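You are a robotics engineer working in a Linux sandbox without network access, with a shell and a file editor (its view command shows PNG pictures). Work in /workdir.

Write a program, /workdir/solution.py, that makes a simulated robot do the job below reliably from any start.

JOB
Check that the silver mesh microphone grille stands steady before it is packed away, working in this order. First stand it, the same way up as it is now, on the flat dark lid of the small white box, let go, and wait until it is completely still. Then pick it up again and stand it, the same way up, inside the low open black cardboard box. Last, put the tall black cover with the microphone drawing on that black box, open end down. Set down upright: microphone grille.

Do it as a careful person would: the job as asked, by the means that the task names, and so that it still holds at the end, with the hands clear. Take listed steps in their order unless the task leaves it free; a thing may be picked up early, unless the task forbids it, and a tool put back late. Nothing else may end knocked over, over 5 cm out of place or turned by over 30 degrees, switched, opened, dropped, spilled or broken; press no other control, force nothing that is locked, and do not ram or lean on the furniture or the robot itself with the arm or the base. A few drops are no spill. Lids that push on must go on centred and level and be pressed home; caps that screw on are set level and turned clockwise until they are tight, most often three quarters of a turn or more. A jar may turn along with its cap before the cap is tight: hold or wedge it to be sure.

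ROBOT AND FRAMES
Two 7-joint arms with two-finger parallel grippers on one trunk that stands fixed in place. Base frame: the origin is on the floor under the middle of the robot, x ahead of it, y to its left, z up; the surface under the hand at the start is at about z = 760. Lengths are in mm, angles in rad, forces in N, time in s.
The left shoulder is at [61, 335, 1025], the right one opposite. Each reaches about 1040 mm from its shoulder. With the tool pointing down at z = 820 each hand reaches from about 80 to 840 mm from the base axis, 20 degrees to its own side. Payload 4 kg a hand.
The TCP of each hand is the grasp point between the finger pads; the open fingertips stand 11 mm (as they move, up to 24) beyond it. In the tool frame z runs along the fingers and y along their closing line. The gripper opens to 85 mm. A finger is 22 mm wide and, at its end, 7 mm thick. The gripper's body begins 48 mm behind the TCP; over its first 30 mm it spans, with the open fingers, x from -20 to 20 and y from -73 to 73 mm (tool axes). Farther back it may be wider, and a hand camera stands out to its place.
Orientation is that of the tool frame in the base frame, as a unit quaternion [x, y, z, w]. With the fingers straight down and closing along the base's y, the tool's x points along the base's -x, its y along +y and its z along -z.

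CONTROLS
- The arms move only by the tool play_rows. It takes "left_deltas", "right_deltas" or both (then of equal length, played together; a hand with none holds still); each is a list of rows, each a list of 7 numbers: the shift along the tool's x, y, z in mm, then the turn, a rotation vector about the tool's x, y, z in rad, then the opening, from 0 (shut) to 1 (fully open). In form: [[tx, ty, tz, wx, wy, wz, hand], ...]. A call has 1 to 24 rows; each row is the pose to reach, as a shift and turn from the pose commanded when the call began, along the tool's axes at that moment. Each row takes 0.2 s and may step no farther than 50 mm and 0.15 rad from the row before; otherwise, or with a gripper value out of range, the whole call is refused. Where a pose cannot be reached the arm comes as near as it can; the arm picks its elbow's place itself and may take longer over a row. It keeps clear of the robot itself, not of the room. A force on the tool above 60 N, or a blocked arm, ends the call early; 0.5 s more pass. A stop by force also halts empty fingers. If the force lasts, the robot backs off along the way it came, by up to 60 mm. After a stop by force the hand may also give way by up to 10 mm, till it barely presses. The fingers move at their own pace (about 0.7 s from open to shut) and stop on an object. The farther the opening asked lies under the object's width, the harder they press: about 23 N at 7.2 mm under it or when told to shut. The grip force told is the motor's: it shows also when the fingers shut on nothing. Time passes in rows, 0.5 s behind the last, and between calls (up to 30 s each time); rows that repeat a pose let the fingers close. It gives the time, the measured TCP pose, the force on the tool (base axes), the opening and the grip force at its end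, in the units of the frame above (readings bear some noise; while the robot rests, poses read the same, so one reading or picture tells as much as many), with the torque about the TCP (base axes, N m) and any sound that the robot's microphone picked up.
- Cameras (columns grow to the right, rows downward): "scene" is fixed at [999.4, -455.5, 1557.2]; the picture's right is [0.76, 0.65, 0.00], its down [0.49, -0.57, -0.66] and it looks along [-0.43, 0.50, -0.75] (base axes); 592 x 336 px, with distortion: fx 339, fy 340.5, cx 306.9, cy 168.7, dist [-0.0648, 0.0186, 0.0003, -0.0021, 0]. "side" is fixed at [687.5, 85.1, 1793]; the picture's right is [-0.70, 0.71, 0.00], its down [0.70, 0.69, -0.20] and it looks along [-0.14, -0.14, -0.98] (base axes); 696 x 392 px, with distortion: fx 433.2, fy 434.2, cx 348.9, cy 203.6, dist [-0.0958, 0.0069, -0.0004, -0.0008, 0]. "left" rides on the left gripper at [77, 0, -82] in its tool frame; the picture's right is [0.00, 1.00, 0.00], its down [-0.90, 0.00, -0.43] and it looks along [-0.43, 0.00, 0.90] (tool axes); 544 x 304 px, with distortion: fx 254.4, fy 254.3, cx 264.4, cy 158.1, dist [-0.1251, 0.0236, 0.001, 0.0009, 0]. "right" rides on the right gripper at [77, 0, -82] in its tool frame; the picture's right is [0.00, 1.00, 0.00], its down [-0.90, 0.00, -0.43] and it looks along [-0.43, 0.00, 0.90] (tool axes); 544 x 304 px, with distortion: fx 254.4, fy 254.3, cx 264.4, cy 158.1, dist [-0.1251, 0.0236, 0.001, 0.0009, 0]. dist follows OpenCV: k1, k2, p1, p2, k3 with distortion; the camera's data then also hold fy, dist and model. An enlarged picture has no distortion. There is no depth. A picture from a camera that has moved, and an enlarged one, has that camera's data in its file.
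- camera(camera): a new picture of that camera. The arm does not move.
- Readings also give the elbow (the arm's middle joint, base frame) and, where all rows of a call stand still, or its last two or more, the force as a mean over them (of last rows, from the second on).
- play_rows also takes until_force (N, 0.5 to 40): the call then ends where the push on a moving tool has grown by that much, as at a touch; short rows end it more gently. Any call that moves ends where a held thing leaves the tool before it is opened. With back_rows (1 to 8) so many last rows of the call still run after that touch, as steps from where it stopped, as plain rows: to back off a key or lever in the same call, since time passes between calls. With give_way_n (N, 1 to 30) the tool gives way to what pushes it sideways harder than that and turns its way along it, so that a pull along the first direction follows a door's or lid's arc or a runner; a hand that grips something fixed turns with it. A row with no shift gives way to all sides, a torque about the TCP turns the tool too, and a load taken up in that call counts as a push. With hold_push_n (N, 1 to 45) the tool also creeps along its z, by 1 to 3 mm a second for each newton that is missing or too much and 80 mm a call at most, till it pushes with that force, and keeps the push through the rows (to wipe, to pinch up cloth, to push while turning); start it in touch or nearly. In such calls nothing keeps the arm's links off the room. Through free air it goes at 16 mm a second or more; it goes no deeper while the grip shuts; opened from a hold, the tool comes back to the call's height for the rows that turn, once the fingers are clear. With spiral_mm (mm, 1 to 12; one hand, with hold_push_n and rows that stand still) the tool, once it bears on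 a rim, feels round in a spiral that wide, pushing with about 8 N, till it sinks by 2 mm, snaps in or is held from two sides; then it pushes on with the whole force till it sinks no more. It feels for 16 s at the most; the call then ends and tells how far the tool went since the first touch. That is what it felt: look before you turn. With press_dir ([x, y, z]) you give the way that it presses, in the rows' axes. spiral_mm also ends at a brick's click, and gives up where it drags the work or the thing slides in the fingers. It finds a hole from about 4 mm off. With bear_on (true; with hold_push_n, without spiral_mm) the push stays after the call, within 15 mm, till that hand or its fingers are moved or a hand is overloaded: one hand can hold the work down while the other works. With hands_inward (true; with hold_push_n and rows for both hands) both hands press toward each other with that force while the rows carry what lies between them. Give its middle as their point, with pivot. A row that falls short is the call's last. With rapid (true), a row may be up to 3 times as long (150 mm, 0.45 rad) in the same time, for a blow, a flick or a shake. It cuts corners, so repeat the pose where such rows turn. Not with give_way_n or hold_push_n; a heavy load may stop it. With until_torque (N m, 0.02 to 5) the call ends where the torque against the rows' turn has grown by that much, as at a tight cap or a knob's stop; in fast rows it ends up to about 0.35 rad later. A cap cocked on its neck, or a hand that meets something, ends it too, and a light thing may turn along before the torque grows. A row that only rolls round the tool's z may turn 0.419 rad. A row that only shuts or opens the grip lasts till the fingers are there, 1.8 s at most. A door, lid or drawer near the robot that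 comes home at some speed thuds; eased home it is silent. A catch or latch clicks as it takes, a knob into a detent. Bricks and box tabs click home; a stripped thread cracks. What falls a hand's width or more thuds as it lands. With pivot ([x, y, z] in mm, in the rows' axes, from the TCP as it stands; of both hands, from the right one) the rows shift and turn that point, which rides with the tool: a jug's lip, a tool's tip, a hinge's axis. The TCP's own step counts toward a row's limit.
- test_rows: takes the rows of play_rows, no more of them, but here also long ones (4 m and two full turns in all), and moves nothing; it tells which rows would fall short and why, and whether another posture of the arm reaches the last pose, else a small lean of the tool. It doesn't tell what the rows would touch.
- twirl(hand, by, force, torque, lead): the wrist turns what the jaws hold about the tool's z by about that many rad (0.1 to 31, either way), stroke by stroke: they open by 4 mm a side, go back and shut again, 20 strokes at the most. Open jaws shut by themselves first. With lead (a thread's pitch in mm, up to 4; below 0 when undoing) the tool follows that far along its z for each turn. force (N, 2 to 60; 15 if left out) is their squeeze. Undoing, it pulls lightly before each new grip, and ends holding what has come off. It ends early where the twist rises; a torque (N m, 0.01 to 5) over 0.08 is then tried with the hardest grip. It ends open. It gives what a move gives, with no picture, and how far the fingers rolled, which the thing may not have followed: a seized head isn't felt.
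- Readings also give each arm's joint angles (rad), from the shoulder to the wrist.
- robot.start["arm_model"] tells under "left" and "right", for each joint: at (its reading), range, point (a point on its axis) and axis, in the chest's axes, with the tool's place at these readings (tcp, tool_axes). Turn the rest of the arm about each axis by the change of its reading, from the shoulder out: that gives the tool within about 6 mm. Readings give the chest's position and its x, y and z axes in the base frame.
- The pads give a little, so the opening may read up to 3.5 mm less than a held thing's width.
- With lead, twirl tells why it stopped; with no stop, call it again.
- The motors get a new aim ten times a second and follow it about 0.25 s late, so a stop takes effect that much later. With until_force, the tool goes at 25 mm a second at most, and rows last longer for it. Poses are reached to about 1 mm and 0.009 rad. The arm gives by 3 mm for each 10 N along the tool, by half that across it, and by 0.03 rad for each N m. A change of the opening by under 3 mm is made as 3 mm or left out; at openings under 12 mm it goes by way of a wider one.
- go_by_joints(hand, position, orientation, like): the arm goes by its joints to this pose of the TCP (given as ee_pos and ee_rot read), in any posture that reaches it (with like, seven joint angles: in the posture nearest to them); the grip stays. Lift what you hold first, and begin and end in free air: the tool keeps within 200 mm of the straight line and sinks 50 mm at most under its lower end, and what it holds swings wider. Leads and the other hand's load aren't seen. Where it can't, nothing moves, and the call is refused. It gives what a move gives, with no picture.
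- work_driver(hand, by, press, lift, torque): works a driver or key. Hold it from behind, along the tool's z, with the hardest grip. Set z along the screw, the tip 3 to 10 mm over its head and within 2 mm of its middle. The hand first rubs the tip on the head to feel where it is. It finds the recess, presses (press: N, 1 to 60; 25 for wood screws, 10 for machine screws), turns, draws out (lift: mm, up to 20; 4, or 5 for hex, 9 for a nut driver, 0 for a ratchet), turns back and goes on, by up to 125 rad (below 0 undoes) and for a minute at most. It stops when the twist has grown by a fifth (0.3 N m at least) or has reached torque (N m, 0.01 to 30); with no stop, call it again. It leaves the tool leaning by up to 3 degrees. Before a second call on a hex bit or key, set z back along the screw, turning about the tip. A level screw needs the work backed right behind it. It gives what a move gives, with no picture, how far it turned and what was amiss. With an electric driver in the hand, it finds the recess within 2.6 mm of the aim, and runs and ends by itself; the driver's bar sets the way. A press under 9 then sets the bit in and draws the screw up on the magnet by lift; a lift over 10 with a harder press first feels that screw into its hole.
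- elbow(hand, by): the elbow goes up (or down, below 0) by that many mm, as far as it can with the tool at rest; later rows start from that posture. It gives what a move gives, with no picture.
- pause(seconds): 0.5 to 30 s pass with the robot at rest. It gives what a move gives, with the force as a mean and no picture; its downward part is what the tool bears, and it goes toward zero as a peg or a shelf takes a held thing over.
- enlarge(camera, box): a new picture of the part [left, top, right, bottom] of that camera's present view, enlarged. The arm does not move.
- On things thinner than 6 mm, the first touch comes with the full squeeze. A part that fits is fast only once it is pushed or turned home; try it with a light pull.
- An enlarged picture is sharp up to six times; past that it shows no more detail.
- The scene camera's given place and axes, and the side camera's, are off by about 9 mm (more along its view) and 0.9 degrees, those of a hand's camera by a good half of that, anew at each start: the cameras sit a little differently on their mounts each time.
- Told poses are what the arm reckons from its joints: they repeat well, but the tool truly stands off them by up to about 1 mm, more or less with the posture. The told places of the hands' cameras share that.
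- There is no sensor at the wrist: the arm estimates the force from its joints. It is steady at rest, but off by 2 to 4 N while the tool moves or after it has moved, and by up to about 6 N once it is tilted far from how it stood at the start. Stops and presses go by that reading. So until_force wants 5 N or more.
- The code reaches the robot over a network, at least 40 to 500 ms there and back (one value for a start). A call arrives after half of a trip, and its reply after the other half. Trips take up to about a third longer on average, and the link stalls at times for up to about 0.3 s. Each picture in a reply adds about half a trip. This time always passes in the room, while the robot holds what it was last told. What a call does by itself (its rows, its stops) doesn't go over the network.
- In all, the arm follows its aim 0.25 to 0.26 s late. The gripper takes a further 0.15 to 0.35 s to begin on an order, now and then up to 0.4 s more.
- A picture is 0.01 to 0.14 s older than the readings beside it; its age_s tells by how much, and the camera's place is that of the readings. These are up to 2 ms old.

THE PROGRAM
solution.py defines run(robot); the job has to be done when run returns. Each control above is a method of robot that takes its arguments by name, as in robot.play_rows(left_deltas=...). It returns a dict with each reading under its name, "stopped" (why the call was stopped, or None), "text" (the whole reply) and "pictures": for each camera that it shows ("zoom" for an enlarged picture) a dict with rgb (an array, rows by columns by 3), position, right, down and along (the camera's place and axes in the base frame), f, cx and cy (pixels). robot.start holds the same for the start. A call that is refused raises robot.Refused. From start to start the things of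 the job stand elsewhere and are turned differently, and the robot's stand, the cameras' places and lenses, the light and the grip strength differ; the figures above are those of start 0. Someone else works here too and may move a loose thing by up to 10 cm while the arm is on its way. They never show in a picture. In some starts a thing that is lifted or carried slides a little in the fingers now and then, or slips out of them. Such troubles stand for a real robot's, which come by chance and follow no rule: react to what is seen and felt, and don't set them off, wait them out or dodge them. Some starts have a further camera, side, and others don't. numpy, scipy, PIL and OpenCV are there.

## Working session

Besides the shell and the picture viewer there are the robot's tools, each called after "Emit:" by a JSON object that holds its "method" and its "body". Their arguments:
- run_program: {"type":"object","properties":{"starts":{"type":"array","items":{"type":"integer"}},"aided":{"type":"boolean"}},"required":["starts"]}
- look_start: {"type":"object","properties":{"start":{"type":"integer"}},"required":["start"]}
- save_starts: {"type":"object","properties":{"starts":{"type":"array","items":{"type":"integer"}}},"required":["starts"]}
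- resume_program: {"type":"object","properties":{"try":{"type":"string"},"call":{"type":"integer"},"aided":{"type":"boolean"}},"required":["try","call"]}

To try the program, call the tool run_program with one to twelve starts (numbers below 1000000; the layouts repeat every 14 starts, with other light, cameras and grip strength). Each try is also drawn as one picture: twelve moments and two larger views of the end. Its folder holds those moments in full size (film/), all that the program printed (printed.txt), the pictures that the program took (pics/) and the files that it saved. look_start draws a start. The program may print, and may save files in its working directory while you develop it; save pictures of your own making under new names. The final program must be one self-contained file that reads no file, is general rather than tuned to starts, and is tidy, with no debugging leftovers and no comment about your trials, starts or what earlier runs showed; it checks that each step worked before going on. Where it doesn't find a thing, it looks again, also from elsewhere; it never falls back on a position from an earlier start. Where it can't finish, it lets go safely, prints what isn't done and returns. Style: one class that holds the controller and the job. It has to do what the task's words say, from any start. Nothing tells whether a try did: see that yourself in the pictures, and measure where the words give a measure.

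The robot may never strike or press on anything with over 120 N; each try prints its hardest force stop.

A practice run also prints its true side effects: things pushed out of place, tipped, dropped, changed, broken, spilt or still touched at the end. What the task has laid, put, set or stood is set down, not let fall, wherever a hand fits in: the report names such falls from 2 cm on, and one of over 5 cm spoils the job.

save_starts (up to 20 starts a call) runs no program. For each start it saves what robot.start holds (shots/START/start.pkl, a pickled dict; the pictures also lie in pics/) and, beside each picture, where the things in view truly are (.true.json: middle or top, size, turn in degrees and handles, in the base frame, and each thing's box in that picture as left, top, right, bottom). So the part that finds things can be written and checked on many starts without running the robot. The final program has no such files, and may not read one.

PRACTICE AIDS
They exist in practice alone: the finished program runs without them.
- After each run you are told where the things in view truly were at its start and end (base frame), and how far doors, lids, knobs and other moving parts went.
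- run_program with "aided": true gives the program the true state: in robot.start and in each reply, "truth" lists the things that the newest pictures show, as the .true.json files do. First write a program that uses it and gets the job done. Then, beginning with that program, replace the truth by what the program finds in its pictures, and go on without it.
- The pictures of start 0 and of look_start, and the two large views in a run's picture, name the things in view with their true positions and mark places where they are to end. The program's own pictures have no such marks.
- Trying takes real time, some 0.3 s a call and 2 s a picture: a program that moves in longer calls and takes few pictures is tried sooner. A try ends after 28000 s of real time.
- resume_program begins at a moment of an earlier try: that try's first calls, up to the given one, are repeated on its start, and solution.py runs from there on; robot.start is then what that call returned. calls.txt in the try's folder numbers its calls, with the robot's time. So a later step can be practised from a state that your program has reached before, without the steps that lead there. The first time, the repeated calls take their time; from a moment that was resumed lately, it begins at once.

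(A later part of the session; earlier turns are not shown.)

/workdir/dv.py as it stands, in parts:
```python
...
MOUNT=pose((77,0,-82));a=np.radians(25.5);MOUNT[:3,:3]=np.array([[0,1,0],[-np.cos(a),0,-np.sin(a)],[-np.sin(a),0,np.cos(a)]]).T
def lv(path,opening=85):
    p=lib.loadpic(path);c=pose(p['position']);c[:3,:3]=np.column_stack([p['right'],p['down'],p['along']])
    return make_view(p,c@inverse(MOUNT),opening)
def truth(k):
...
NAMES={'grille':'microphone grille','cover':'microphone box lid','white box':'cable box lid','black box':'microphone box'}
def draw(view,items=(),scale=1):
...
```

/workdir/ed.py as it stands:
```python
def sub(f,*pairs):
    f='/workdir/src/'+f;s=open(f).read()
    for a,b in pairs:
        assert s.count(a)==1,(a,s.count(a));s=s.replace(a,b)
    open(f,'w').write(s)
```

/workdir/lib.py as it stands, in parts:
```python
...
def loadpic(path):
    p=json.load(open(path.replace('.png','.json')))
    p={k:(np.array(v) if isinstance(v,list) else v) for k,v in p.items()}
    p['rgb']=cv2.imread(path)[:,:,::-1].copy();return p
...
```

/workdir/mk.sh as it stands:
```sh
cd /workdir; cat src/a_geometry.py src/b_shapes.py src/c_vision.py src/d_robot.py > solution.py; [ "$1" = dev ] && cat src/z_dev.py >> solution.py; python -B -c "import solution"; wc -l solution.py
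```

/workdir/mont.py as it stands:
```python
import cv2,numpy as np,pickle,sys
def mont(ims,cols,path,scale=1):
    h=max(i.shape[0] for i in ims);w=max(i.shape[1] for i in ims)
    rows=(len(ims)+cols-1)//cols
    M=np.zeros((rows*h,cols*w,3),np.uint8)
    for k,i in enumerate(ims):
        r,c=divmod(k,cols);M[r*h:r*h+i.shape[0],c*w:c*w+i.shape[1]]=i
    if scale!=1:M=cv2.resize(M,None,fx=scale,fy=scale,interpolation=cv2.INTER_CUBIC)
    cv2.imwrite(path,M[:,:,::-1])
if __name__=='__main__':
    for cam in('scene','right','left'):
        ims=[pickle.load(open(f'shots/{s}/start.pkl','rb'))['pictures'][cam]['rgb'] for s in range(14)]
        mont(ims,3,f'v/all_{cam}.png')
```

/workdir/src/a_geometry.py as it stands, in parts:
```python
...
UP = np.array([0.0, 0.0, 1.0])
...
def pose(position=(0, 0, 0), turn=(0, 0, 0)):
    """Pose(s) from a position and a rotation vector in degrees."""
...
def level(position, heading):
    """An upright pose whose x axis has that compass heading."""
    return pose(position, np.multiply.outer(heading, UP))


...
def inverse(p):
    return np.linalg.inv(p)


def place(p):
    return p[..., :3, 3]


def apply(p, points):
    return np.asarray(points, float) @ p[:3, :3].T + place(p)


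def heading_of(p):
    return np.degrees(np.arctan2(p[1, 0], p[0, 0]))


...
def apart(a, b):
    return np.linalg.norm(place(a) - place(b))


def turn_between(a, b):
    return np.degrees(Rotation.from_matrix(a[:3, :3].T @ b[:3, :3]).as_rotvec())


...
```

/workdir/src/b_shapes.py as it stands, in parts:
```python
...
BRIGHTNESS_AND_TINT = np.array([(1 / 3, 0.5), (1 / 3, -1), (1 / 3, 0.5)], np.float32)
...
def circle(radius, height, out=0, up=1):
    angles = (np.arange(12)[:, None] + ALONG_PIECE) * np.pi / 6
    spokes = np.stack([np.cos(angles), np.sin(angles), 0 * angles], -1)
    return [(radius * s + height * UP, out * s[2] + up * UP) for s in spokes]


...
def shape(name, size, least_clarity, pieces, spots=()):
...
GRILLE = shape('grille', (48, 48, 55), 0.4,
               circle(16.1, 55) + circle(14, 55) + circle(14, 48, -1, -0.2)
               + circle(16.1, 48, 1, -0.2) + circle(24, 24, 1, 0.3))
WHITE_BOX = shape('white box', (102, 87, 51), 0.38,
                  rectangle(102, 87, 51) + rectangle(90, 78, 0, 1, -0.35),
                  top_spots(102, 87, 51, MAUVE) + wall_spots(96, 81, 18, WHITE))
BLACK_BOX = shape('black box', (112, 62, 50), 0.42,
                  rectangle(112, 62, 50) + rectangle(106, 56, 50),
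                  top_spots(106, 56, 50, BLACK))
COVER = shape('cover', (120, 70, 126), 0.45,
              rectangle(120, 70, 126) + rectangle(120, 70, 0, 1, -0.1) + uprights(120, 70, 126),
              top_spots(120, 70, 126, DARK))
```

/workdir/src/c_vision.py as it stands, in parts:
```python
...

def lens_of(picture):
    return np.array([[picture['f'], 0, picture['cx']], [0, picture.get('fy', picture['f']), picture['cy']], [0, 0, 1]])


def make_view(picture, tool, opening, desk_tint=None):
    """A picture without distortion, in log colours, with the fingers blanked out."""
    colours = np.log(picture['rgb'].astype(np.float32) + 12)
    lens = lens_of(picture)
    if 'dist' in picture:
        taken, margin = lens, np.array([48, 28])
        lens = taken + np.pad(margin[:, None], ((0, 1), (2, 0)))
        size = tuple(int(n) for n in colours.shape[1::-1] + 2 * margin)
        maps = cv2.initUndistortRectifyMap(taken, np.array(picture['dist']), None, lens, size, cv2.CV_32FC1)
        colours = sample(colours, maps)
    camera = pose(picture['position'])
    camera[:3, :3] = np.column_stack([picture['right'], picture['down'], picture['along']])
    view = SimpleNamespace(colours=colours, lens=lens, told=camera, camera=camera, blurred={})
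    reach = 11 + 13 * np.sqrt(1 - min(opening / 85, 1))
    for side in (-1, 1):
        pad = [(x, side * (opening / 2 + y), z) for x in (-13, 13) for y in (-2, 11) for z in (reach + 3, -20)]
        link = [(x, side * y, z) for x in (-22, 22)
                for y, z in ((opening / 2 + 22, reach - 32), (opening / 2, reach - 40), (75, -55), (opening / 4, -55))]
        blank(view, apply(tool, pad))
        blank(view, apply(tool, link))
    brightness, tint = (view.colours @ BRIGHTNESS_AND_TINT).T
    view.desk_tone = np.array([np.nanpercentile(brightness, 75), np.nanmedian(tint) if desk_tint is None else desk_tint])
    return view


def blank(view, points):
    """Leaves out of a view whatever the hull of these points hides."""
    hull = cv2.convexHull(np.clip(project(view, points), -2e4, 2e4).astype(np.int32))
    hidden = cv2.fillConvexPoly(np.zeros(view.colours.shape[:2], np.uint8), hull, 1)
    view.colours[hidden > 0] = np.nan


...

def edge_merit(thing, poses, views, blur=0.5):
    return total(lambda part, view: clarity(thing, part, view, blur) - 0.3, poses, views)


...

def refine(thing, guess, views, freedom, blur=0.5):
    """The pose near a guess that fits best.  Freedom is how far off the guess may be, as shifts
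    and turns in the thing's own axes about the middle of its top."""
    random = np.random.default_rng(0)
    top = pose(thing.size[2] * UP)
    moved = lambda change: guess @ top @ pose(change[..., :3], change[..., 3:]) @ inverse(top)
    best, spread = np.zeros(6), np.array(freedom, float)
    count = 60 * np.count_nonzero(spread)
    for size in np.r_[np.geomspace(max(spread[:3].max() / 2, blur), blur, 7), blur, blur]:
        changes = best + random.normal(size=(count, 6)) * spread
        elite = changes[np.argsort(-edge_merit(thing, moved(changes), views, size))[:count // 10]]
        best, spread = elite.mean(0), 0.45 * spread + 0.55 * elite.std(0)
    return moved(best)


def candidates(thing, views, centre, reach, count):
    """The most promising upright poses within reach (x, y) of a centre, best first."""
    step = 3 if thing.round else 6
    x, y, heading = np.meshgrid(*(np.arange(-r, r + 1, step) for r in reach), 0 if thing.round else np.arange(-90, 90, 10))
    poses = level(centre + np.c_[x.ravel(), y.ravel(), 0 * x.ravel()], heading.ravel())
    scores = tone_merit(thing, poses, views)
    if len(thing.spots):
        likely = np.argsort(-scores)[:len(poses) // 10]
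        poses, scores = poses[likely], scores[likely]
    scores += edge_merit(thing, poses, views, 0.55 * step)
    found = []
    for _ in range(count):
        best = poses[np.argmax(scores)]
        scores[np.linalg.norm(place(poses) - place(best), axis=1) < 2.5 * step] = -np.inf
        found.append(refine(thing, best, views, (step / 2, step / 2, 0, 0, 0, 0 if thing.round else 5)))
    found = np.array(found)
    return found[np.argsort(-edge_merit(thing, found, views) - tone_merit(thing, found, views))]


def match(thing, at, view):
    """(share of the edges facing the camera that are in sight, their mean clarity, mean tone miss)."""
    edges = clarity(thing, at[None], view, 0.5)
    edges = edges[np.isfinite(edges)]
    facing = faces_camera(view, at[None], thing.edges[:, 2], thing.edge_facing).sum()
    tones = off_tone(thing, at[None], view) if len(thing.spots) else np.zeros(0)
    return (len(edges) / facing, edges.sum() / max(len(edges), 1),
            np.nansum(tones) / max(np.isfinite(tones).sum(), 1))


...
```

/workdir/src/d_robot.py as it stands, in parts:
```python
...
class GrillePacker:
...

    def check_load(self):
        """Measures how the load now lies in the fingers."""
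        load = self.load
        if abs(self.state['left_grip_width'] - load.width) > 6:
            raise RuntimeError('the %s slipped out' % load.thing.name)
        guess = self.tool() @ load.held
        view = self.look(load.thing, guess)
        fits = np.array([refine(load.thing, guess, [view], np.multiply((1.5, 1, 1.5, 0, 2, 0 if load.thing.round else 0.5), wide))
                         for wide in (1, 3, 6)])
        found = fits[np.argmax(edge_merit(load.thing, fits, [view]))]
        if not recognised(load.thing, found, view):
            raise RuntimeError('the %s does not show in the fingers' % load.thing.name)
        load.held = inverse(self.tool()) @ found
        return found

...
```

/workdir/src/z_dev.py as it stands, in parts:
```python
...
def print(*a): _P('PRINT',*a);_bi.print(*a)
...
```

```bash
cd /workdir; cat runs/012_start0/log.txt | cut -c1-165 | sed -n '17,170p' | sed 's/ q \[.*el [0-9]*//'
```

```text
 24  62.3 ===== stand_on_lid
 25  66.7 go_b [656.   21.7 990.3] az -28 t 55 F [2.7, 3.4, -1.4] w 85.1 0.0  
 26  68.3 play [777.6 -42.2 940.2] az -28 t 55 F [2.9, 4.7, -1.2] w 85.1 0.1  
 28  68.3    see white box pic 15 [867.6 -87.5 760. ] err [-0.4  0.5  0.  -0.3  0.   0. ] m 1.00 0.54 0.00
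 29  68.3 cal [1.67, 3.41, -0.28] [0.19, 0.56, -0.19]
 30  72.5 play [777.  -41.2 969.6] az -28 t 55 F [2.6, 4.2, -1.5] w 85.1 0.0  
 31  74.8 play [655.7  21.7 989.4] az -28 t 55 F [2.7, 3.7, -1.8] w 85.1 0.1  
 32  80.9 go_b [450.1  64.2 989.9] az -77 t 55 F [1.3, 2.9, -0.6] w 85.1 0.0  
 33  81.9 play [448.8  63.9 959.6] az -79 t 55 F [2.4, 2.0, -1.7] w 85.1 0.1  
 35  81.9    see grille pic 18 [461.5   9.1 760. ] err [-0.5  0.1  0.5  0.   0.   0. ] m 1.00 0.71 0.00
 36  84.3 play [449.3  64.5 958.8] az -78 t 55 F [2.1, 1.9, -1.9] w 66.2 0.2  
 37  86.8 play [457.8  26.6 839.2] az -78 t 55 F [1.8, 2.5, -0.7] w 66.2 0.1  
 39  86.8    see grille pic 20 [462.    9.3 760. ] err [-0.   0.3  0.5  0.   0.   0. ] m 1.00 0.73 0.00
 40  90.6 play [461.   16.5 789.2] az -78 t 55 F [2.0, 2.1, -1.0] w 66.2 0.0  
 42  90.6    see grille pic 22 [461.8   9.4 760. ] err [-0.2  0.4  0.5  0.   0.   0. ] m 1.00 0.71 0.00
 43  93.1 play [461.3  16.7 789.5] az -78 t 55 F [2.3, 1.3, -0.4] w 45.9 17.9  
 44  94.3 play [460.8  17.2 801.6] az -77 t 55 F [2.7, 2.3, -2.6] w 45.9 17.9  
 45  94.3    see grille pic 23 [461.9  10.6 772.6] err [-0.9  1.   0.   0.   1.4  1. ] m 0.72 0.73 0.00
 46  97.4 play [461.4  16.6 968.8] az -77 t 55 F [1.5, 2.9, -0.4] w 45.9 17.6  
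 47 100.1 play [693.    4.1 970.5] az -28 t 56 F [2.3, 2.9, -2.0] w 45.9 17.4  
 48 101.3 play [692.5   4.  919.3] az -27 t 56 F [2.9, 4.4, -1.1] w 45.9 18.1  
 49 101.3    see grille pic 24 [698.7  -0.2 890.1] err [-1.1 -0.1  0.6  0.   0.5  1. ] m 0.69 0.65 0.00
 51 101.3    see white box pic 26 [866.2 -87.1 760. ] err [-1.8  0.9  0.   0.2  0.   0. ] m 0.80 0.58 0.00
 52 105.6 play [860.1 -82.9 870. ] az -28 t 56 F [2.9, 4.1, -1.5] w 45.9 18.2  
 53 105.6    see grille pic 27 [866.7 -87.  839.4] err [-0.5 -1.  -1.1  0.   0.3  1. ] m 0.71 0.66 0.00
 54 107.8 play [859.5 -83.4 848.7] az -28 t 56 F [2.2, 3.8, -1.9] w 45.9 18.2  
 55 107.8    see grille pic 28 [866.  -87.3 818.6] err [-0.9 -0.4 -0.9  0.   0.4  1. ] m 0.72 0.64 0.00
 56 111.1 play [860.5 -83.5 840.5] az -28 t 57 F [2.6, 3.4, -0.3] w 45.9 17.7 STOP stopped in row 8 (left hand): the f
 57 111.1    see grille pic 29 [867.7 -87.9 810.4] err [-0.5 -0.8 -1.1  0.   0.7  1. ] m 0.71 0.72 0.00
 58 113.1 play [859.8 -82.7 840.5] az -28 t 57 F [2.5, 3.3, -0.7] w 64.4 0.1  
 59 114.8 play [859.9 -82.3 865.6] az -28 t 57 F [2.9, 4.0, -1.9] w 64.4 0.0  
 60 116.3 play [824.6 -64.2 905.7] az -28 t 57 F [1.3, 4.0, -1.7] w 64.4 0.2  
 61 119.1 paus [824.5 -64.4 905.5] az -28 t 57 F [1.6, 3.7, -1.9] w 64.4 0.0  
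 63 119.1    see grille pic 31 [867.3 -87.1 811. ] err [-0.7 -0.1  0.5  0.   0.   0. ] m 1.00 0.64 0.00
 64 122.9 paus [824.5 -64.4 905.5] az -28 t 57 F [1.6, 3.8, -1.8] w 64.4 0.1  
 66 122.9    see grille pic 33 [867.  -87.3 811. ] err [-1.  -0.3  0.5  0.   0.   0. ] m 1.00 0.64 0.00
 67 126.7 paus [824.5 -64.4 905.5] az -28 t 57 F [1.5, 3.8, -1.7] w 64.4 0.1  
 69 126.7    see grille pic 35 [867.3 -87.2 811. ] err [-0.7 -0.2  0.5  0.   0.   0. ] m 1.00 0.64 0.00
 69 126.7 ===== stand_in_box
 70 129.8 play [797.   40.1 939.6] az -21 t 55 F [3.3, 4.4, -1.3] w 64.4 0.1  
 72 129.8    see black box pic 37 [892.5   5.2 760. ] err [-0.5  0.2  0.  -0.2  0.   0. ] m 1.00 0.69 0.00
 73 132.7 play [797.5  41.1 969.8] az -22 t 55 F [2.4, 3.8, -0.5] w 64.4 0.1  
 74 134.3 play [651.3 100.3 990.7] az -22 t 55 F [3.2, 4.7, -0.8] w 64.4 0.2  
 75 138.0 go_b [ 656.4   12.2 1019.8] az -25 t 55 F [1.6, 3.5, -1.9] w 64.4 0.0  
 76 140.5 play [ 810.9  -60.2 1021.4] az -25 t 55 F [2.2, 4.5, -1.3] w 64.4 0.0  
 78 140.5    see grille pic 39 [867.1 -87.4 811. ] err [-0.9 -0.4  0.5  0.   0.   0. ] m 1.00 0.71 0.00
 79 143.1 play [ 810.9  -60.3 1021.3] az -25 t 55 F [2.6, 4.6, -1.2] w 48.5 0.1  
 80 144.8 play [847.5 -77.3 931.9] az -25 t 55 F [1.4, 4.4, -1.2] w 48.5 0.0  
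 82 144.8    see grille pic 41 [866.8 -87.1 811. ] err [-1.2 -0.1  0.5  0.   0.   0. ] m 1.00 0.65 0.00
 83 148.6 play [855.9 -81.5 880.9] az -26 t 55 F [2.3, 4.4, -1.7] w 48.5 0.0  
 85 148.6    see grille pic 43 [867.4 -86.8 811. ] err [-0.6  0.2  0.5  0.   0.   0. ] m 0.95 0.69 0.00
 86 151.4 play [855.8 -81.5 881.6] az -26 t 55 F [2.2, 4.3, -1.7] w 30.7 17.6  
 87 152.6 play [855.5 -81.5 893.1] az -26 t 55 F [2.0, 4.1, -2.4] w 30.7 18.0  
 88 152.6    see grille pic 44 [868.3 -87.8 823.4] err [-0.4 -0.4  0.9  0.   1.7  0. ] m 0.53 0.72 0.00
 89 155.9 play [813.5  42.8 909.3] az -25 t 53 F [2.2, 3.5, -1.8] w 30.7 17.7  
 90 155.9    see grille pic 45 [820.9  39.  830.1] err [ 1.2 -1.  -8.8  0.  10.1  2. ] m 0.62 0.62 0.00
 92 155.9    NOT black box pic 47 [913.3   4.4 760. ] err [20.3 -0.6  0.   7.3  0.   0. ] m 0.83 0.39 0.11
 93 155.9    NOT black box pic 48 [902.1   8.1 760. ] err [9.1 3.1 0.  7.6 0.  0. ] m 0.75 0.38 0.00
 94 155.9    NOT black box pic 49 [998.4  70.9 760. ] err [105.4  65.9   0.   36.3   0.    0. ] m 1.00 0.32 0.07
 94 155.9 PRINT Setback: the black box is gone from its place
 95 159.9 paus [813.7  42.7 909.1] az -25 t 53 F [2.2, 3.6, -1.8] w 30.7 18.0  
 96 161.1 play [814.   43.1 970.1] az -25 t 53 F [2.6, 3.6, -2.2] w 30.7 17.6  
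 97 162.7 play [847.9 -77.1 970.4] az -26 t 63 F [2.6, 5.2, -0.6] w 30.7 17.6  
 98 163.9 play [846.8 -77.5 927. ] az -25 t 63 F [2.3, 4.5, -1.8] w 30.7 18.2  
 99 166.5 play [847.5 -77.8 886.3] az -25 t 63 F [1.8, 5.2, -1.0] w 30.7 17.8  
100 167.9 play [847.6 -78.  887.1] az -25 t 63 F [1.9, 5.3, -0.6] w 38.9 0.0  
101 170.2 play [847.3 -77.8 910.8] az -25 t 63 F [2.7, 4.6, -2.6] w 38.9 0.0  
102 171.6 play [847.3 -77.8 910.9] az -25 t 63 F [2.6, 4.5, -2.7] w 45.9 0.1  
103 173.0 play [846.9 -77.6 940.6] az -25 t 63 F [3.2, 5.2, -2.1] w 45.9 0.0  
104 174.6 play [799.6  42.  940.5] az -22 t 55 F [1.9, 4.5, -1.4] w 45.9 0.2  
106 174.6    see black box pic 51 [892.6   5.2 760. ] err [-0.4  0.2  0.  -0.   0.   0. ] m 1.00 0.68 0.00
107 176.9 play [800.   41.9 969.9] az -22 t 55 F [2.4, 4.0, -0.2] w 45.9 0.0  
108 178.8 play [651.6 102.2 989.7] az -22 t 55 F [1.6, 2.7, -1.6] w 45.9 0.0  
109 180.5 go_b [ 656.2   11.7 1019.7] az -25 t 55 F [2.8, 4.5, -2.3] w 45.9 0.1  
110 182.3 play [ 810.9  -61.7 1021.2] az -25 t 55 F [1.9, 3.7, -1.1] w 45.9 0.1  
112 182.3    see grille pic 53 [866.3 -87.6 811. ] err [-0.7 -0.6  0.5  0.   0.   0. ] m 1.00 0.71 0.00
113 184.9 play [ 810.2  -61.7 1020.5] az -25 t 55 F [2.4, 3.7, -1.5] w 48.8 0.1  
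114 186.6 play [846.1 -79.3 931.3] az -25 t 55 F [2.5, 3.9, -0.2] w 48.8 0.0  
116 186.6    see grille pic 55 [866.2 -87.6 811. ] err [-0.8 -0.6  0.5  0.   0.   0. ] m 1.00 0.65 0.00
117 190.4 play [854.9 -83.2 881. ] az -25 t 55 F [2.3, 4.6, -1.0] w 48.8 0.0  
119 190.4    see grille pic 57 [866.3 -87.5 811. ] err [-0.7 -0.5  0.5  0.   0.   0. ] m 0.95 0.71 0.00
120 193.1 play [854.7 -83.1 881.3] az -25 t 55 F [2.4, 4.6, -0.9] w 30.7 17.2  
121 194.3 play [854.5 -82.9 893.3] az -25 t 55 F [2.3, 4.1, -2.9] w 30.7 17.8  
122 194.3    see grille pic 58 [867.5 -89.5 823.2] err [ 0.5 -1.   0.6  0.   2.3  1. ] m 0.53 0.71 0.00
123 197.7 play [813.6  41.  909.6] az -25 t 53 F [3.2, 3.3, -1.3] w 30.7 17.6  
124 197.7    see grille pic 59 [824.4  36.8 838.1] err [-0.2 -1.3 -1.4  0.   0.8  3. ] m 0.61 0.68 0.00
126 197.7    NOT black box pic 61 [916.4   2.8 760. ] err [23.4 -2.2  0.   6.8  0.   0. ] m 0.88 0.38 0.11
127 197.7    NOT black box pic 62 [904.8   7.1 760. ] err [11.8  2.1  0.   7.5  0.   0. ] m 0.75 0.38 0.01
128 197.7    NOT black box pic 63 [996.6  72.2 760. ] err [103.6  67.2   0.   34.2   0.    0. ] m 1.00 0.32 0.17
128 197.7 PRINT Setback: the black box is gone from its place
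129 201.6 paus [814.4  42.3 909.6] az -25 t 53 F [3.5, 3.7, -2.0] w 30.7 17.7  
130 203.5 play [815.   42.2 970.8] az -25 t 53 F [2.3, 4.2, -1.2] w 30.7 17.8  
131 205.3 play [854.2 -83.3 970.1] az -25 t 53 F [2.4, 3.3, -1.7] w 30.7 18.2  
132 206.5 play [854.5 -83.3 922.3] az -25 t 53 F [2.7, 3.5, -0.4] w 30.7 18.0  
133 209.0 play [855.  -82.9 881.9] az -25 t 53 F [3.2, 3.5, -0.4] w 30.7 17.5  
134 210.4 play [854.8 -82.7 882. ] az -25 t 54 F [3.0, 3.4, -0.4] w 38.9 0.0  
135 212.0 play [854.6 -82.7 907.2] az -25 t 54 F [3.1, 3.5, -2.7] w 38.9 0.0  
136 213.4 play [854.6 -82.8 907.4] az -25 t 54 F [3.0, 3.4, -2.7] w 45.9 0.1  
137 214.8 play [854.7 -82.7 936.2] az -25 t 54 F [2.1, 3.8, -1.9] w 45.9 0.1  
138 215.7 play [854.  -82.4 967.7] az -25 t 53 F [2.2, 4.5, -2.2] w 45.5 0.1  
139 217.7 play [660.1   9.2 990.7] az -25 t 54 F [2.7, 3.1, -1.9] w 45.9 0.0  
140 219.6 go_b [651.7 100.5 990.7] az -22 t 55 F [2.8, 3.9, -0.4] w 45.9 0.1  
141 221.6 play [799.3  42.  940.3] az -21 t 55 F [1.4, 4.1, -1.5] w 45.9 0.0  
143 221.6    see black box pic 65 [892.5   5.1 760. ] err [-0.5  0.1  0.  -0.3  0.   0. ] m 1.00 0.68 0.00
144 223.6 play [799.2  42.5 969.3] az -21 t 55 F [2.2, 4.5, -2.4] w 45.9 0.2  
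145 225.4 play [650.2 101.  989.8] az -21 t 55 F [2.7, 4.0, -1.5] w 45.5 0.0  
146 227.4 go_b [ 656.6   11.8 1020.8] az -25 t 55 F [2.0, 4.2, -0.9] w 45.5 0.1  
147 229.2 play [ 810.4  -61.7 1020. ] az -25 t 55 F [1.7, 5.0, -0.9] w 45.9 0.0  
149 229.2    see grille pic 67 [864.6 -86.8 811. ] err [-0.4 -0.8  0.5  0.   0.   0. ] m 1.00 0.69 0.00
150 231.8 play [ 809.9  -61.4 1019.9] az -25 t 55 F [2.3, 4.7, -1.2] w 48.8 0.2  
151 233.5 play [844.3 -78.1 931.8] az -25 t 55 F [2.3, 3.2, -1.7] w 48.8 0.1  
153 233.5    see grille pic 69 [865.1 -86.9 811. ] err [ 0.1 -0.9  0.5  0.   0.   0. ] m 1.00 0.65 0.00
154 237.3 play [853.8 -81.6 880.6] az -25 t 55 F [2.2, 3.6, 0.3] w 48.8 0.1  
156 237.3    see grille pic 71 [864.6 -86.4 811. ] err [-0.4 -0.4  0.5  0.   0.   0. ] m 0.94 0.71 0.00
157 240.1 play [854.1 -81.7 880.6] az -25 t 55 F [1.8, 4.3, -0.9] w 30.7 18.1  
158 241.3 play [853.9 -81.6 893.4] az -25 t 55 F [1.6, 3.7, -1.8] w 30.7 17.5  
159 241.3    see grille pic 72 [866.  -87.9 824.3] err [ 0.1 -1.5 -0.2  0.   2.1  1. ] m 0.51 0.73 0.00
160 244.4 play [814.2  42.1 908.8] az -25 t 53 F [2.3, 2.9, -1.4] w 30.7 17.4  
161 244.4    see grille pic 73 [823.3  36.8 838.6] err [-0.3 -1.3  0.1  0.   0.7  2. ] m 0.53 0.73 0.00
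163 244.4    NOT black box pic 75 [914.8   3.6 760. ] err [21.8 -1.4  0.   6.7  0.   0. ] m 0.88 0.36 0.11
164 244.4    NOT black box pic 76 [915.7   4.9 760. ] err [22.7 -0.1  0.   3.7  0.   0. ] m 0.92 0.36 0.11
165 244.4    NOT black box pic 77 [998.8 131.1 760. ] err [105.8 126.1   0.   -0.2   0.    0. ] m 1.00 0.31 0.00
165 244.4 PRINT Setback: the black box is gone from its place
166 248.1 paus [814.2  41.7 908.5] az -25 t 53 F [2.4, 3.0, -1.4] w 30.7 17.7  
167 249.3 play [814.1  42.1 969.1] az -25 t 52 F [2.8, 4.0, -2.4] w 30.7 17.8  
168 250.8 play [855.2 -81.7 970.6] az -25 t 54 F [1.5, 3.8, -1.3] w 30.7 17.5  
169 252.1 play [854.9 -80.7 921. ] az -25 t 53 F [1.9, 3.8, -0.3] w 30.7 17.2  
170 255.4 play [855.  -80.7 880.9] az -25 t 53 F [1.9, 3.5, 2.3] w 30.7 17.3  
171 257.7 play [854.4 -80.7 880.1] az -25 t 53 F [1.5, 3.1, -1.8] w 38.9 0.0  
172 260.1 play [854.5 -80.9 904.3] az -25 t 53 F [1.6, 3.9, -1.4] w 38.9 0.0  
173 261.5 play [854.5 -80.8 904.3] az -25 t 53 F [1.5, 3.8, -1.5] w 45.9 0.1  
174 263.6 play [854.1 -80.7 935. ] az -25 t 53 F [2.3, 4.0, -2.2] w 45.9 0.0  
175 264.6 play [854.5 -80.  968.1] az -25 t 53 F [1.2, 2.7, -2.8] w 45.9 0.0  
176 266.6 play [660.3   9.9 991. ] az -25 t 53 F [2.3, 3.2, -1.2] w 45.9 0.1  
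177 268.5 go_b [650.8 100.8 990. ] az -22 t 55 F [1.8, 3.4, -0.7] w 45.9 0.0  
178 271.2 play [799.6  42.8 940.2] az -22 t 55 F [2.4, 4.3, -0.8] w 45.9 0.0  
180 271.2    see black box pic 79 [892.9   5.3 760. ] err [-0.1  0.3  0.   0.   0.   0. ] m 1.00 0.69 0.00
181 273.9 play [800.1  42.2 969.8] az -22 t 55 F [2.5, 4.7, -0.8] w 45.9 0.1  
182 275.9 play [651.7 101.7 990.1] az -21 t 55 F [2.6, 3.6, -1.1] w 45.9 0.0  
183 278.1 go_b [ 655.9   10.9 1019.4] az -25 t 55 F [2.1, 4.4, -1.8] w 45.9 0.0  
184 280.0 play [ 807.6  -59.9 1019.6] az -25 t 55 F [2.5, 4.7, -2.2] w 45.9 0.0  
186 280.0    see grille pic 81 [863.8 -85.1 811. ] err [-0.2 -0.1  0.5  0.   0.   0. ] m 1.00 0.69 0.00
187 282.5 play [ 807.8  -60.3 1020.5] az -25 t 55 F [2.5, 4.1, -1.4] w 48.8 0.1  
188 284.2 play [843.3 -76.3 932.1] az -25 t 55 F [1.7, 3.9, -1.1] w 48.8 0.0  
190 284.2    see grille pic 83 [864.3 -84.9 811. ] err [0.3 0.1 0.5 0.  0.  0. ] m 1.00 0.65 0.00
191 288.0 play [853.1 -80.5 881.6] az -25 t 55 F [1.9, 3.5, -1.7] w 48.8 0.0  
193 288.0    see grille pic 85 [863.9 -85.  811. ] err [-0.1 -0.   0.5  0.   0.   0. ] m 0.94 0.70 0.00
194 290.4 play [853.  -80.1 881.7] az -25 t 55 F [1.7, 3.7, -1.6] w 30.3 17.7  
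195 291.5 play [853.1 -80.2 893.9] az -25 t 55 F [2.6, 3.6, -2.0] w 30.3 17.7  
196 291.5    see grille pic 86 [865.6 -86.6 823.2] err [-0.3 -1.1 -0.3  0.   2.   1. ] m 0.53 0.71 0.00
197 294.7 play [814.9  41.7 911. ] az -25 t 53 F [2.8, 4.1, -0.9] w 30.3 17.3  
198 294.7    see grille pic 87 [824.3  36.2 838.5] err [-0.3 -1.9 -1.   0.   0.8  2. ] m 0.53 0.72 0.00
200 294.7    NOT black box pic 89 [904.9   6.7 760. ] err [11.9  1.7  0.   7.5  0.   0. ] m 0.75 0.41 0.00
201 294.7    NOT black box pic 90 [916.3   3.  760. ] err [23.3 -2.   0.   7.4  0.   0. ] m 0.88 0.38 0.10
```

```bash
cd /workdir; cat >> dv.py <<'EOF'
class Run:
    def __init__(s,name):
        s.d=glob.glob(f'/workdir/runs/{name}*')[0];s.rec,s.ev=pickle.load(open(s.d+'/rec.pkl','rb'))
        s.f=[f for f in sorted(glob.glob(s.d+'/pics/*.png')) if not f.split('/')[-1].startswith('000')]
    def view(s,n,hide=False):
        r=s.rec[n-1];v=make_view(lib.loadpic(s.f[n-1]),r['tool'],r['w'],r.get('tint'));v.camera=v.told@r['me'];v.r=r
        if hide and r['load']:blank(v,apply(r['tool']@r['load'][1],TH[r['load'][0]].corners*1.03))
        return v
    def shot(s,n,hide=False,extra=()):
        i=draw(s.view(n,hide),[(TH[e['thing']],e['at']) for e in s.ev if e['pic']==n]+list(extra));i=cv2.resize(i,(544,304),interpolation=cv2.INTER_AREA)
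        cv2.putText(i,str(n),(5,20),0,.6,(255,128,0),2);return i
TH={t.name:t for t in(GRILLE,WHITE_BOX,BLACK_BOX,COVER)}
EOF
python -c "
from dv import *
r=Run('012');print(len(r.f),len(r.rec))
mont([r.shot(n,n in(25,46)) for n in(23,25,28,42,43,44,45,46,59)],3,'v/a.png')"
```

```text
104 104
```

View /workdir/v/a.png

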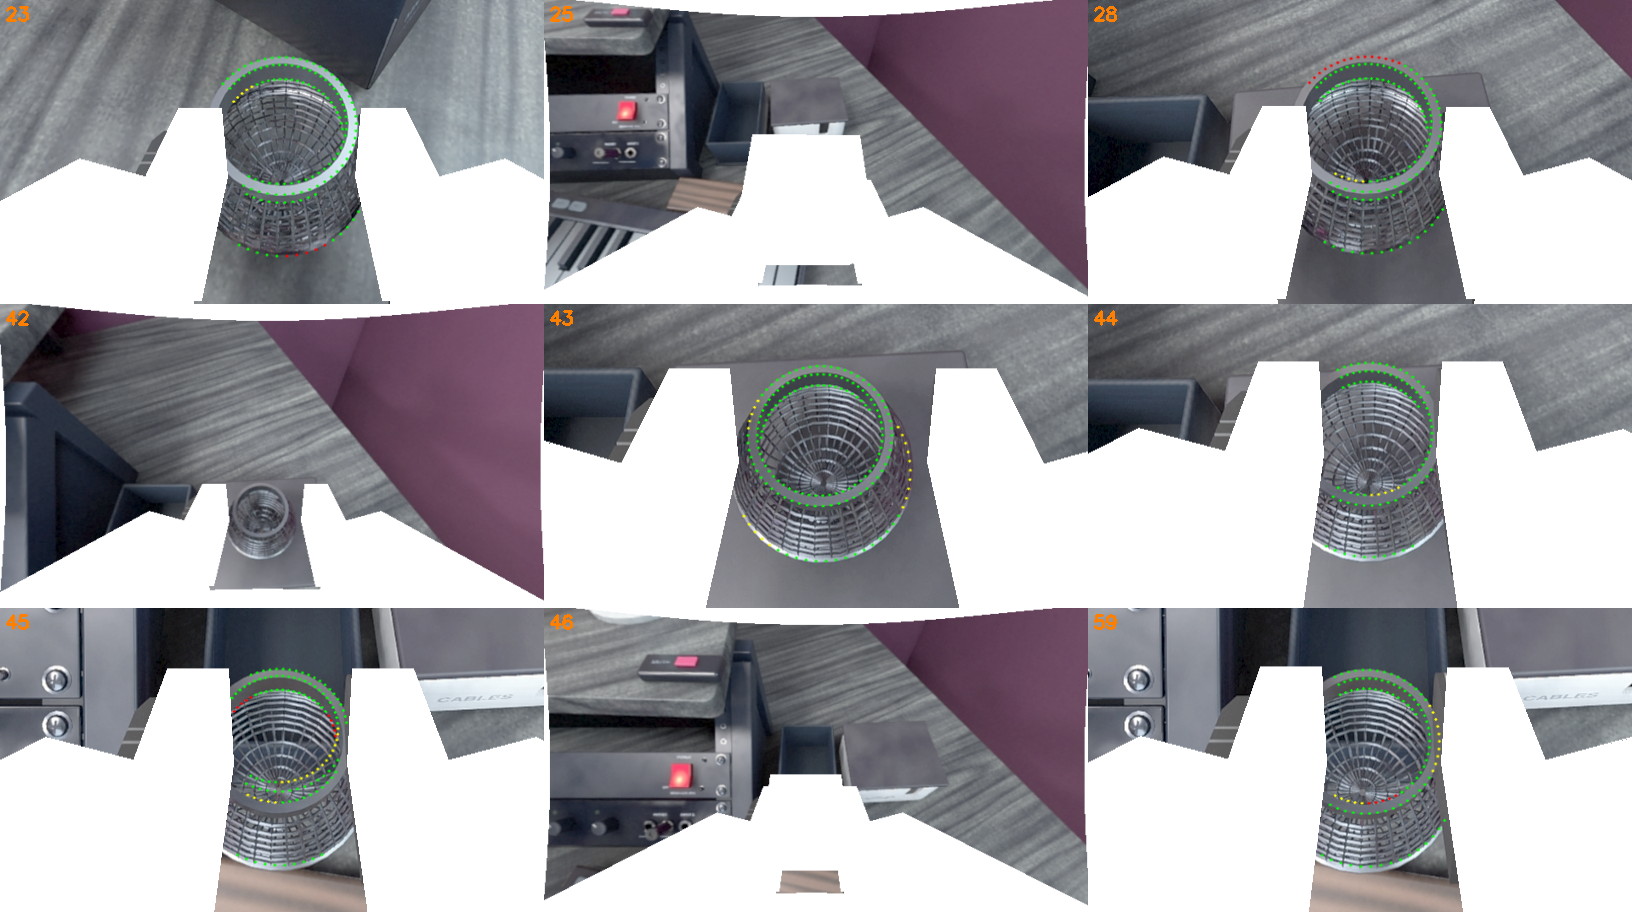

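```bash
cd /workdir; python - <<'EOF'
from ed import sub
sub('c_vision.py',("def make_view(picture, tool, opening, desk_tint=None):","def make_view(picture, mount_error, desk_tint=None):"),
('"""A picture without distortion, in log colours, with the fingers blanked out."""','"""A picture without distortion, in log colours, with its camera\'s told and true pose."""'),
("""    view = SimpleNamespace(colours=colours, lens=lens, told=camera, camera=camera, blurred={})
    reach = 11 + 13 * np.sqrt(1 - min(opening / 85, 1))
    for side in (-1, 1):
        pad = [(x, side * (opening / 2 + y), z) for x in (-13, 13) for y in (-2, 11) for z in (reach + 3, -20)]
        link = [(x, side * y, z) for x in (-22, 22)
                for y, z in ((opening / 2 + 22, reach - 32), (opening / 2, reach - 40), (75, -55), (opening / 4, -55))]
        blank(view, apply(tool, pad))
        blank(view, apply(tool, link))
    brightness, tint = (view.colours @ BRIGHTNESS_AND_TINT).T
    view.desk_tone = np.array([np.nanpercentile(brightness, 75), np.nanmedian(tint) if desk_tint is None else desk_tint])
    return view
""","""    brightness, tint = (colours @ BRIGHTNESS_AND_TINT).T
    desk_tone = np.array([np.nanpercentile(brightness, 75), np.nanmedian(tint) if desk_tint is None else desk_tint])
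    return SimpleNamespace(colours=colours, lens=lens, told=camera, camera=camera @ mount_error,
                           desk_tone=desk_tone, blurred={})


def blank_fingers(view, tool, opening):
    half, tip = opening / 2, 11 + 13 * np.sqrt(1 - min(opening / 85, 1))
    pad = (half, tip + 2), (half + 10, tip + 2), (half, -20), (half + 16, -20)
    link = (half + 22, tip - 32), (half, tip - 40), (75, -55), (half / 2, -55)
    for side in (-1, 1):
        for outline, width in ((pad, 13), (link, 22)):
            blank(view, apply(tool, [(x, side * y, z) for x in (-width, width) for y, z in outline]))
"""))
s=open('dv.py').read()
s=s.replace("    return make_view(p,c@inverse(MOUNT),opening)","    v=make_view(p,pose());blank_fingers(v,c@inverse(MOUNT),opening);return v")
s=s.replace("def view(s,n,hide=False):","def view(s,n,hide=False,fingers=True):").replace("make_view(lib.loadpic(s.f[n-1]),r['tool'],r['w'],r.get('tint'));v.camera=v.told@r['me'];v.r=r","make_view(lib.loadpic(s.f[n-1]),r['me'],r.get('tint'));v.r=r\n        if fingers and (hide or not r['load']):blank_fingers(v,r['tool'],r['w'])")
s+='''
def tpose(r,th):
    t=r['T'][NAMES[th.name]];return level(np.r_[t['centre'][:2],t['foot_top_z'][0]],t['yaw']+90),t['tilt']
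'''
open('dv.py','w').write(s)
EOF
cat > t4.py <<'EOF'
from dv import *
r=Run('012')
for e in r.ev:
    if e['thing']!='grille' or 'check_load' not in e['where']:continue
    v=r.view(e['pic']);tp,tilt=tpose(v.r,GRILLE);g=level(place(tp),heading_of(v.r['tool']));o=[]
    for w in(1,3,6):
        f=refine(GRILLE,g,[v],np.multiply((1.5,1,1.5,0,2,0),w))
        o.append('%s %5.1f m%.1f'%(np.round(place(inverse(g)@f),1),turn_between(g,f)[1],edge_merit(GRILLE,f[None],[v])[0]))
    print(e['pic'],tilt,*o,sep=' | ')
EOF
python t4.py
```

```text
23 | 1 | [-0.3 -0.7  0.2]  -0.1 m16.6 | [-0.7 -0.7  0.5]   0.3 m16.1 | [ 0.4 -0.7  0.3]  -0.9 m15.9
24 | 1 | [-1.2 -0.3  1.5]   0.1 m13.9 | [-0.7 -0.2  1.5]  -0.4 m13.6 | [ 0.7  0.5 -5.4]   2.2 m6.6
27 | 1 | [-0.8 -1.1  0.7]   0.1 m14.5 | [-0.7 -1.1  0.9]  -0.1 m14.6 | [ 1.9 -0.7 -2.1]  -1.1 m8.3
28 | 1 | [-1.3 -0.7  0.9]   0.3 m14.7 | [-0.5 -0.6  0.8]  -0.5 m14.3 | [-2.6 -0.6 -5.7]   5.6 m6.9
29 | 1 | [-1.7 -1.   0.9]   0.7 m15.5 | [-0.7 -0.8 -0.5]   0.2 m14.5 | [-1.7 -0.7 -6.9]   4.7 m8.9
44 | 0 | [-1.5 -0.5  2.2]   0.3 m10.0 | [-2.1 -0.4 -1.9]   3.7 m8.4 | [-2.1 -0.6 -5.1]   4.9 m6.2
45 | 2 | [-1.2 -0.1  1.1]   2.3 m9.8 | [-4.4 -0.2 -1.2]   8.0 m9.1 | [-4.9 -0.3 -4.9]  10.7 m6.9
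58 | 1 | [ 0.2 -0.3  1.7]  -0.4 m8.8 | [-2.3 -0.4 -1.6]   4.8 m9.3 | [ 1.  -0.2 -5.2]   1.6 m4.6
59 | 3 | [-0.1 -1.   1.4]   0.6 m10.5 | [-5.5 -1.1 -0.2]   8.4 m8.9 | [-6.8 -1.2 -2. ]  11.0 m7.9
72 | 1 | [-1.6 -1.1  2. ]   1.1 m10.0 | [-1.3 -1.2 -3. ]   3.5 m6.9 | [-1.  -1.5 -8.9]   5.4 m5.2
73 | 2 | [-0.3 -1.1  1.4]   0.7 m9.8 | [-2.9 -1.2  0.4]   4.5 m6.9 | [-6.6 -1.1 -1.3]  10.3 m6.7
86 | 1 | [-1.9 -0.9  1.7]   0.8 m9.4 | [-2.1 -1.  -3. ]   3.9 m7.0 | [-1.6 -1.2 -4.4]   3.8 m7.3
87 | 2 | [ 0.2 -1.5  1.5]   0.4 m10.6 | [-3.7 -1.5  0.5]   6.1 m9.3 | [-6.6 -1.7 -4.5]  12.6 m7.5
100 | 1 | [-1.2 -0.7  2.4]   0.2 m10.1 | [-0.4 -0.6  1.7]  -0.4 m9.4 | [-1.3 -0.7 -4.7]   3.3 m3.8
101 | 4 | [-2.  -0.3 -0.5]   1.9 m11.2 | [-2.  -0.4 -0.3]   1.8 m11.2 | [-1.5 -0.4 -0.5]   1.3 m11.0
```

```bash
cd /workdir; python - <<'EOF'
from ed import sub
s=open('src/c_vision.py').read()
i=s.index('def refine(');j=s.index('def candidates(')
s=s[:i]+'''def varied(thing, at, changes):
    """Poses changed by (three shifts, three turns) in the thing's own axes, about the middle of its top."""
    top = pose(thing.size[2] * UP)
    return at @ top @ pose(changes[..., :3], changes[..., 3:]) @ inverse(top)


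def refine(thing, guess, views, freedom):
    """The pose near a guess that fits best; freedom is by how much it may be varied."""
    random = np.random.default_rng(0)
    best, scatter = np.zeros(6), np.diag(np.square(freedom, dtype=float))
    count = 70 * np.count_nonzero(freedom)
    for blur in np.r_[np.geomspace(max(freedom[0] / 2, SHARP), SHARP, 6), [SHARP] * 4]:
        changes = random.multivariate_normal(best, scatter, count)
        elite = changes[np.argsort(-edge_merit(thing, varied(thing, guess, changes), views, blur))[:count // 10]]
        best, scatter = elite.mean(0), 0.3 * scatter + 0.7 * np.cov(elite.T)
    return varied(thing, guess, best)


def refine_widely(thing, guess, view, freedom, factor):
    """Like refine, but a clearly better fit up to factor times as far off wins."""
    changes = np.random.default_rng(0).normal(size=(6000, 6)) * freedom * factor
    poses = varied(thing, guess, changes)
    rivals = poses[np.argsort(-edge_merit(thing, poses, [view], thing.size[1] / 45))[:5]]
    fits = np.array([refine(thing, start, [view], freedom) for start in (guess, *rivals)])
    merits = edge_merit(thing, fits, [view])
    return fits[np.argmax(merits)] if merits.max() > 1.1 * merits[0] else fits[0]


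'''+s[j:]
s=s.replace("blur=0.5)","blur=SHARP)").replace("view, 0.5)","view, SHARP)").replace("def lens_of","SHARP = 0.6\n\n\ndef lens_of")
open('src/c_vision.py','w').write(s)
EOF
cat > t4.py <<'EOF'
from dv import *
import dv,sys
r=Run('012');rng=np.random.default_rng(0)
E=[e for e in r.ev if e['thing']=='grille' and 'check_load' in e['where']];V=[r.view(e['pic']) for e in E]
for ro,ri,sh in((16.1,14,.6),(16.2,14.1,.6),(16.2,14.1,.4),(16.2,14.1,.9)):
  G=shape('grille', (48, 48, 55), 0.4,circle(ro, 55) + circle(ri, 55) + circle(ri, 48, -1, -0.2)+ circle(ro, 48, 1, -0.2) + circle(24, 24, 1, 0.3));dv.SHARP=sh;dv.edge_merit.__defaults__=(sh,)
  o=[];t=time.time()
  for v in V:
    tp,tilt=tpose(v.r,GRILLE);g=level(place(tp),heading_of(v.r['tool']));fr=(1.5,.7,1.5,0,2,0)
    f=refine(G,g,[v],fr);f2=refine_widely(G,varied(G,g,rng.normal(size=6)*(4,0,4,0,6,0)),v,fr,(3,1,3,0,4,0))
    o.append(np.r_[place(inverse(g)@f),turn_between(g,f)[1],tilt,apart(f,f2),edge_merit(G,f[None],[v])[0]])
  o=np.array(o);print(ro,ri,sh,time.time()-t,'\n',o.mean(0),'\n',o.std(0),'\n',o[:,3].round(1),'\n',o[:,5].round(1))
print(o[:,4])
EOF
python t4.py
```

```text
16.1 14 0.6 4.781749963760376 
 [-1.27 -0.73  1.45  0.86  1.47  1.81 12.43] 
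 [0.94 0.37 0.55 1.24 0.96 2.12 2.35] 
 [-0.5 -0.  -0.   0.4  1.6  0.7  3.9  2.4  0.9  1.2  0.6  1.3  1.   1.3 -1.8] 
 [0.  2.  0.9 0.  0.9 0.  6.4 2.  0.1 5.6 4.1 0.1 4.2 0.7 0.2]
16.2 14.1 0.6 4.168619871139526 
 [-1.14 -0.74  0.86  0.94  1.47  2.3  12.45] 
 [0.92 0.38 0.6  1.25 0.96 3.22 2.4 ] 
 [-0.3  0.2  0.   0.7 -0.5  1.   4.4  2.4  1.2  1.3  0.8  1.4  1.3  1.3 -1. ] 
 [ 0.   0.9  0.   0.8  4.8  0.1  4.1  2.   0.   0.2  0.   4.   5.5  0.1 12. ]
16.2 14.1 0.4 3.6978254318237305 
 [-0.99 -0.77  1.12  0.58  1.47  1.45 11.88] 
 [0.66 0.34 0.74 0.92 0.96 1.59 2.39] 
 [ 0.2  0.3  0.7  0.2  0.5  0.4  2.2  1.   0.6  1.1  0.9  1.2  0.3  1.2 -2.3] 
 [0.  0.  0.2 0.1 1.3 0.1 0.  3.7 2.9 3.3 2.5 0.  0.1 3.7 3.8]
16.2 14.1 0.9 3.8102777004241943 
 [-1.54 -0.71  0.67  1.47  1.47  2.31 12.97] 
 [1.23 0.39 1.73 1.44 0.96 2.6  2.54] 
 [ 1.3 -0.   0.3  1.8 -0.5  1.2  2.7  2.4  1.1  1.   1.6  2.9  4.8  2.5 -1.1] 
 [0.  0.  0.  0.  1.6 0.  3.5 0.  3.9 0.1 2.2 7.2 4.2 7.6 4.2]
[1. 1. 1. 1. 1. 0. 2. 1. 3. 1. 2. 1. 2. 1. 4.]
```

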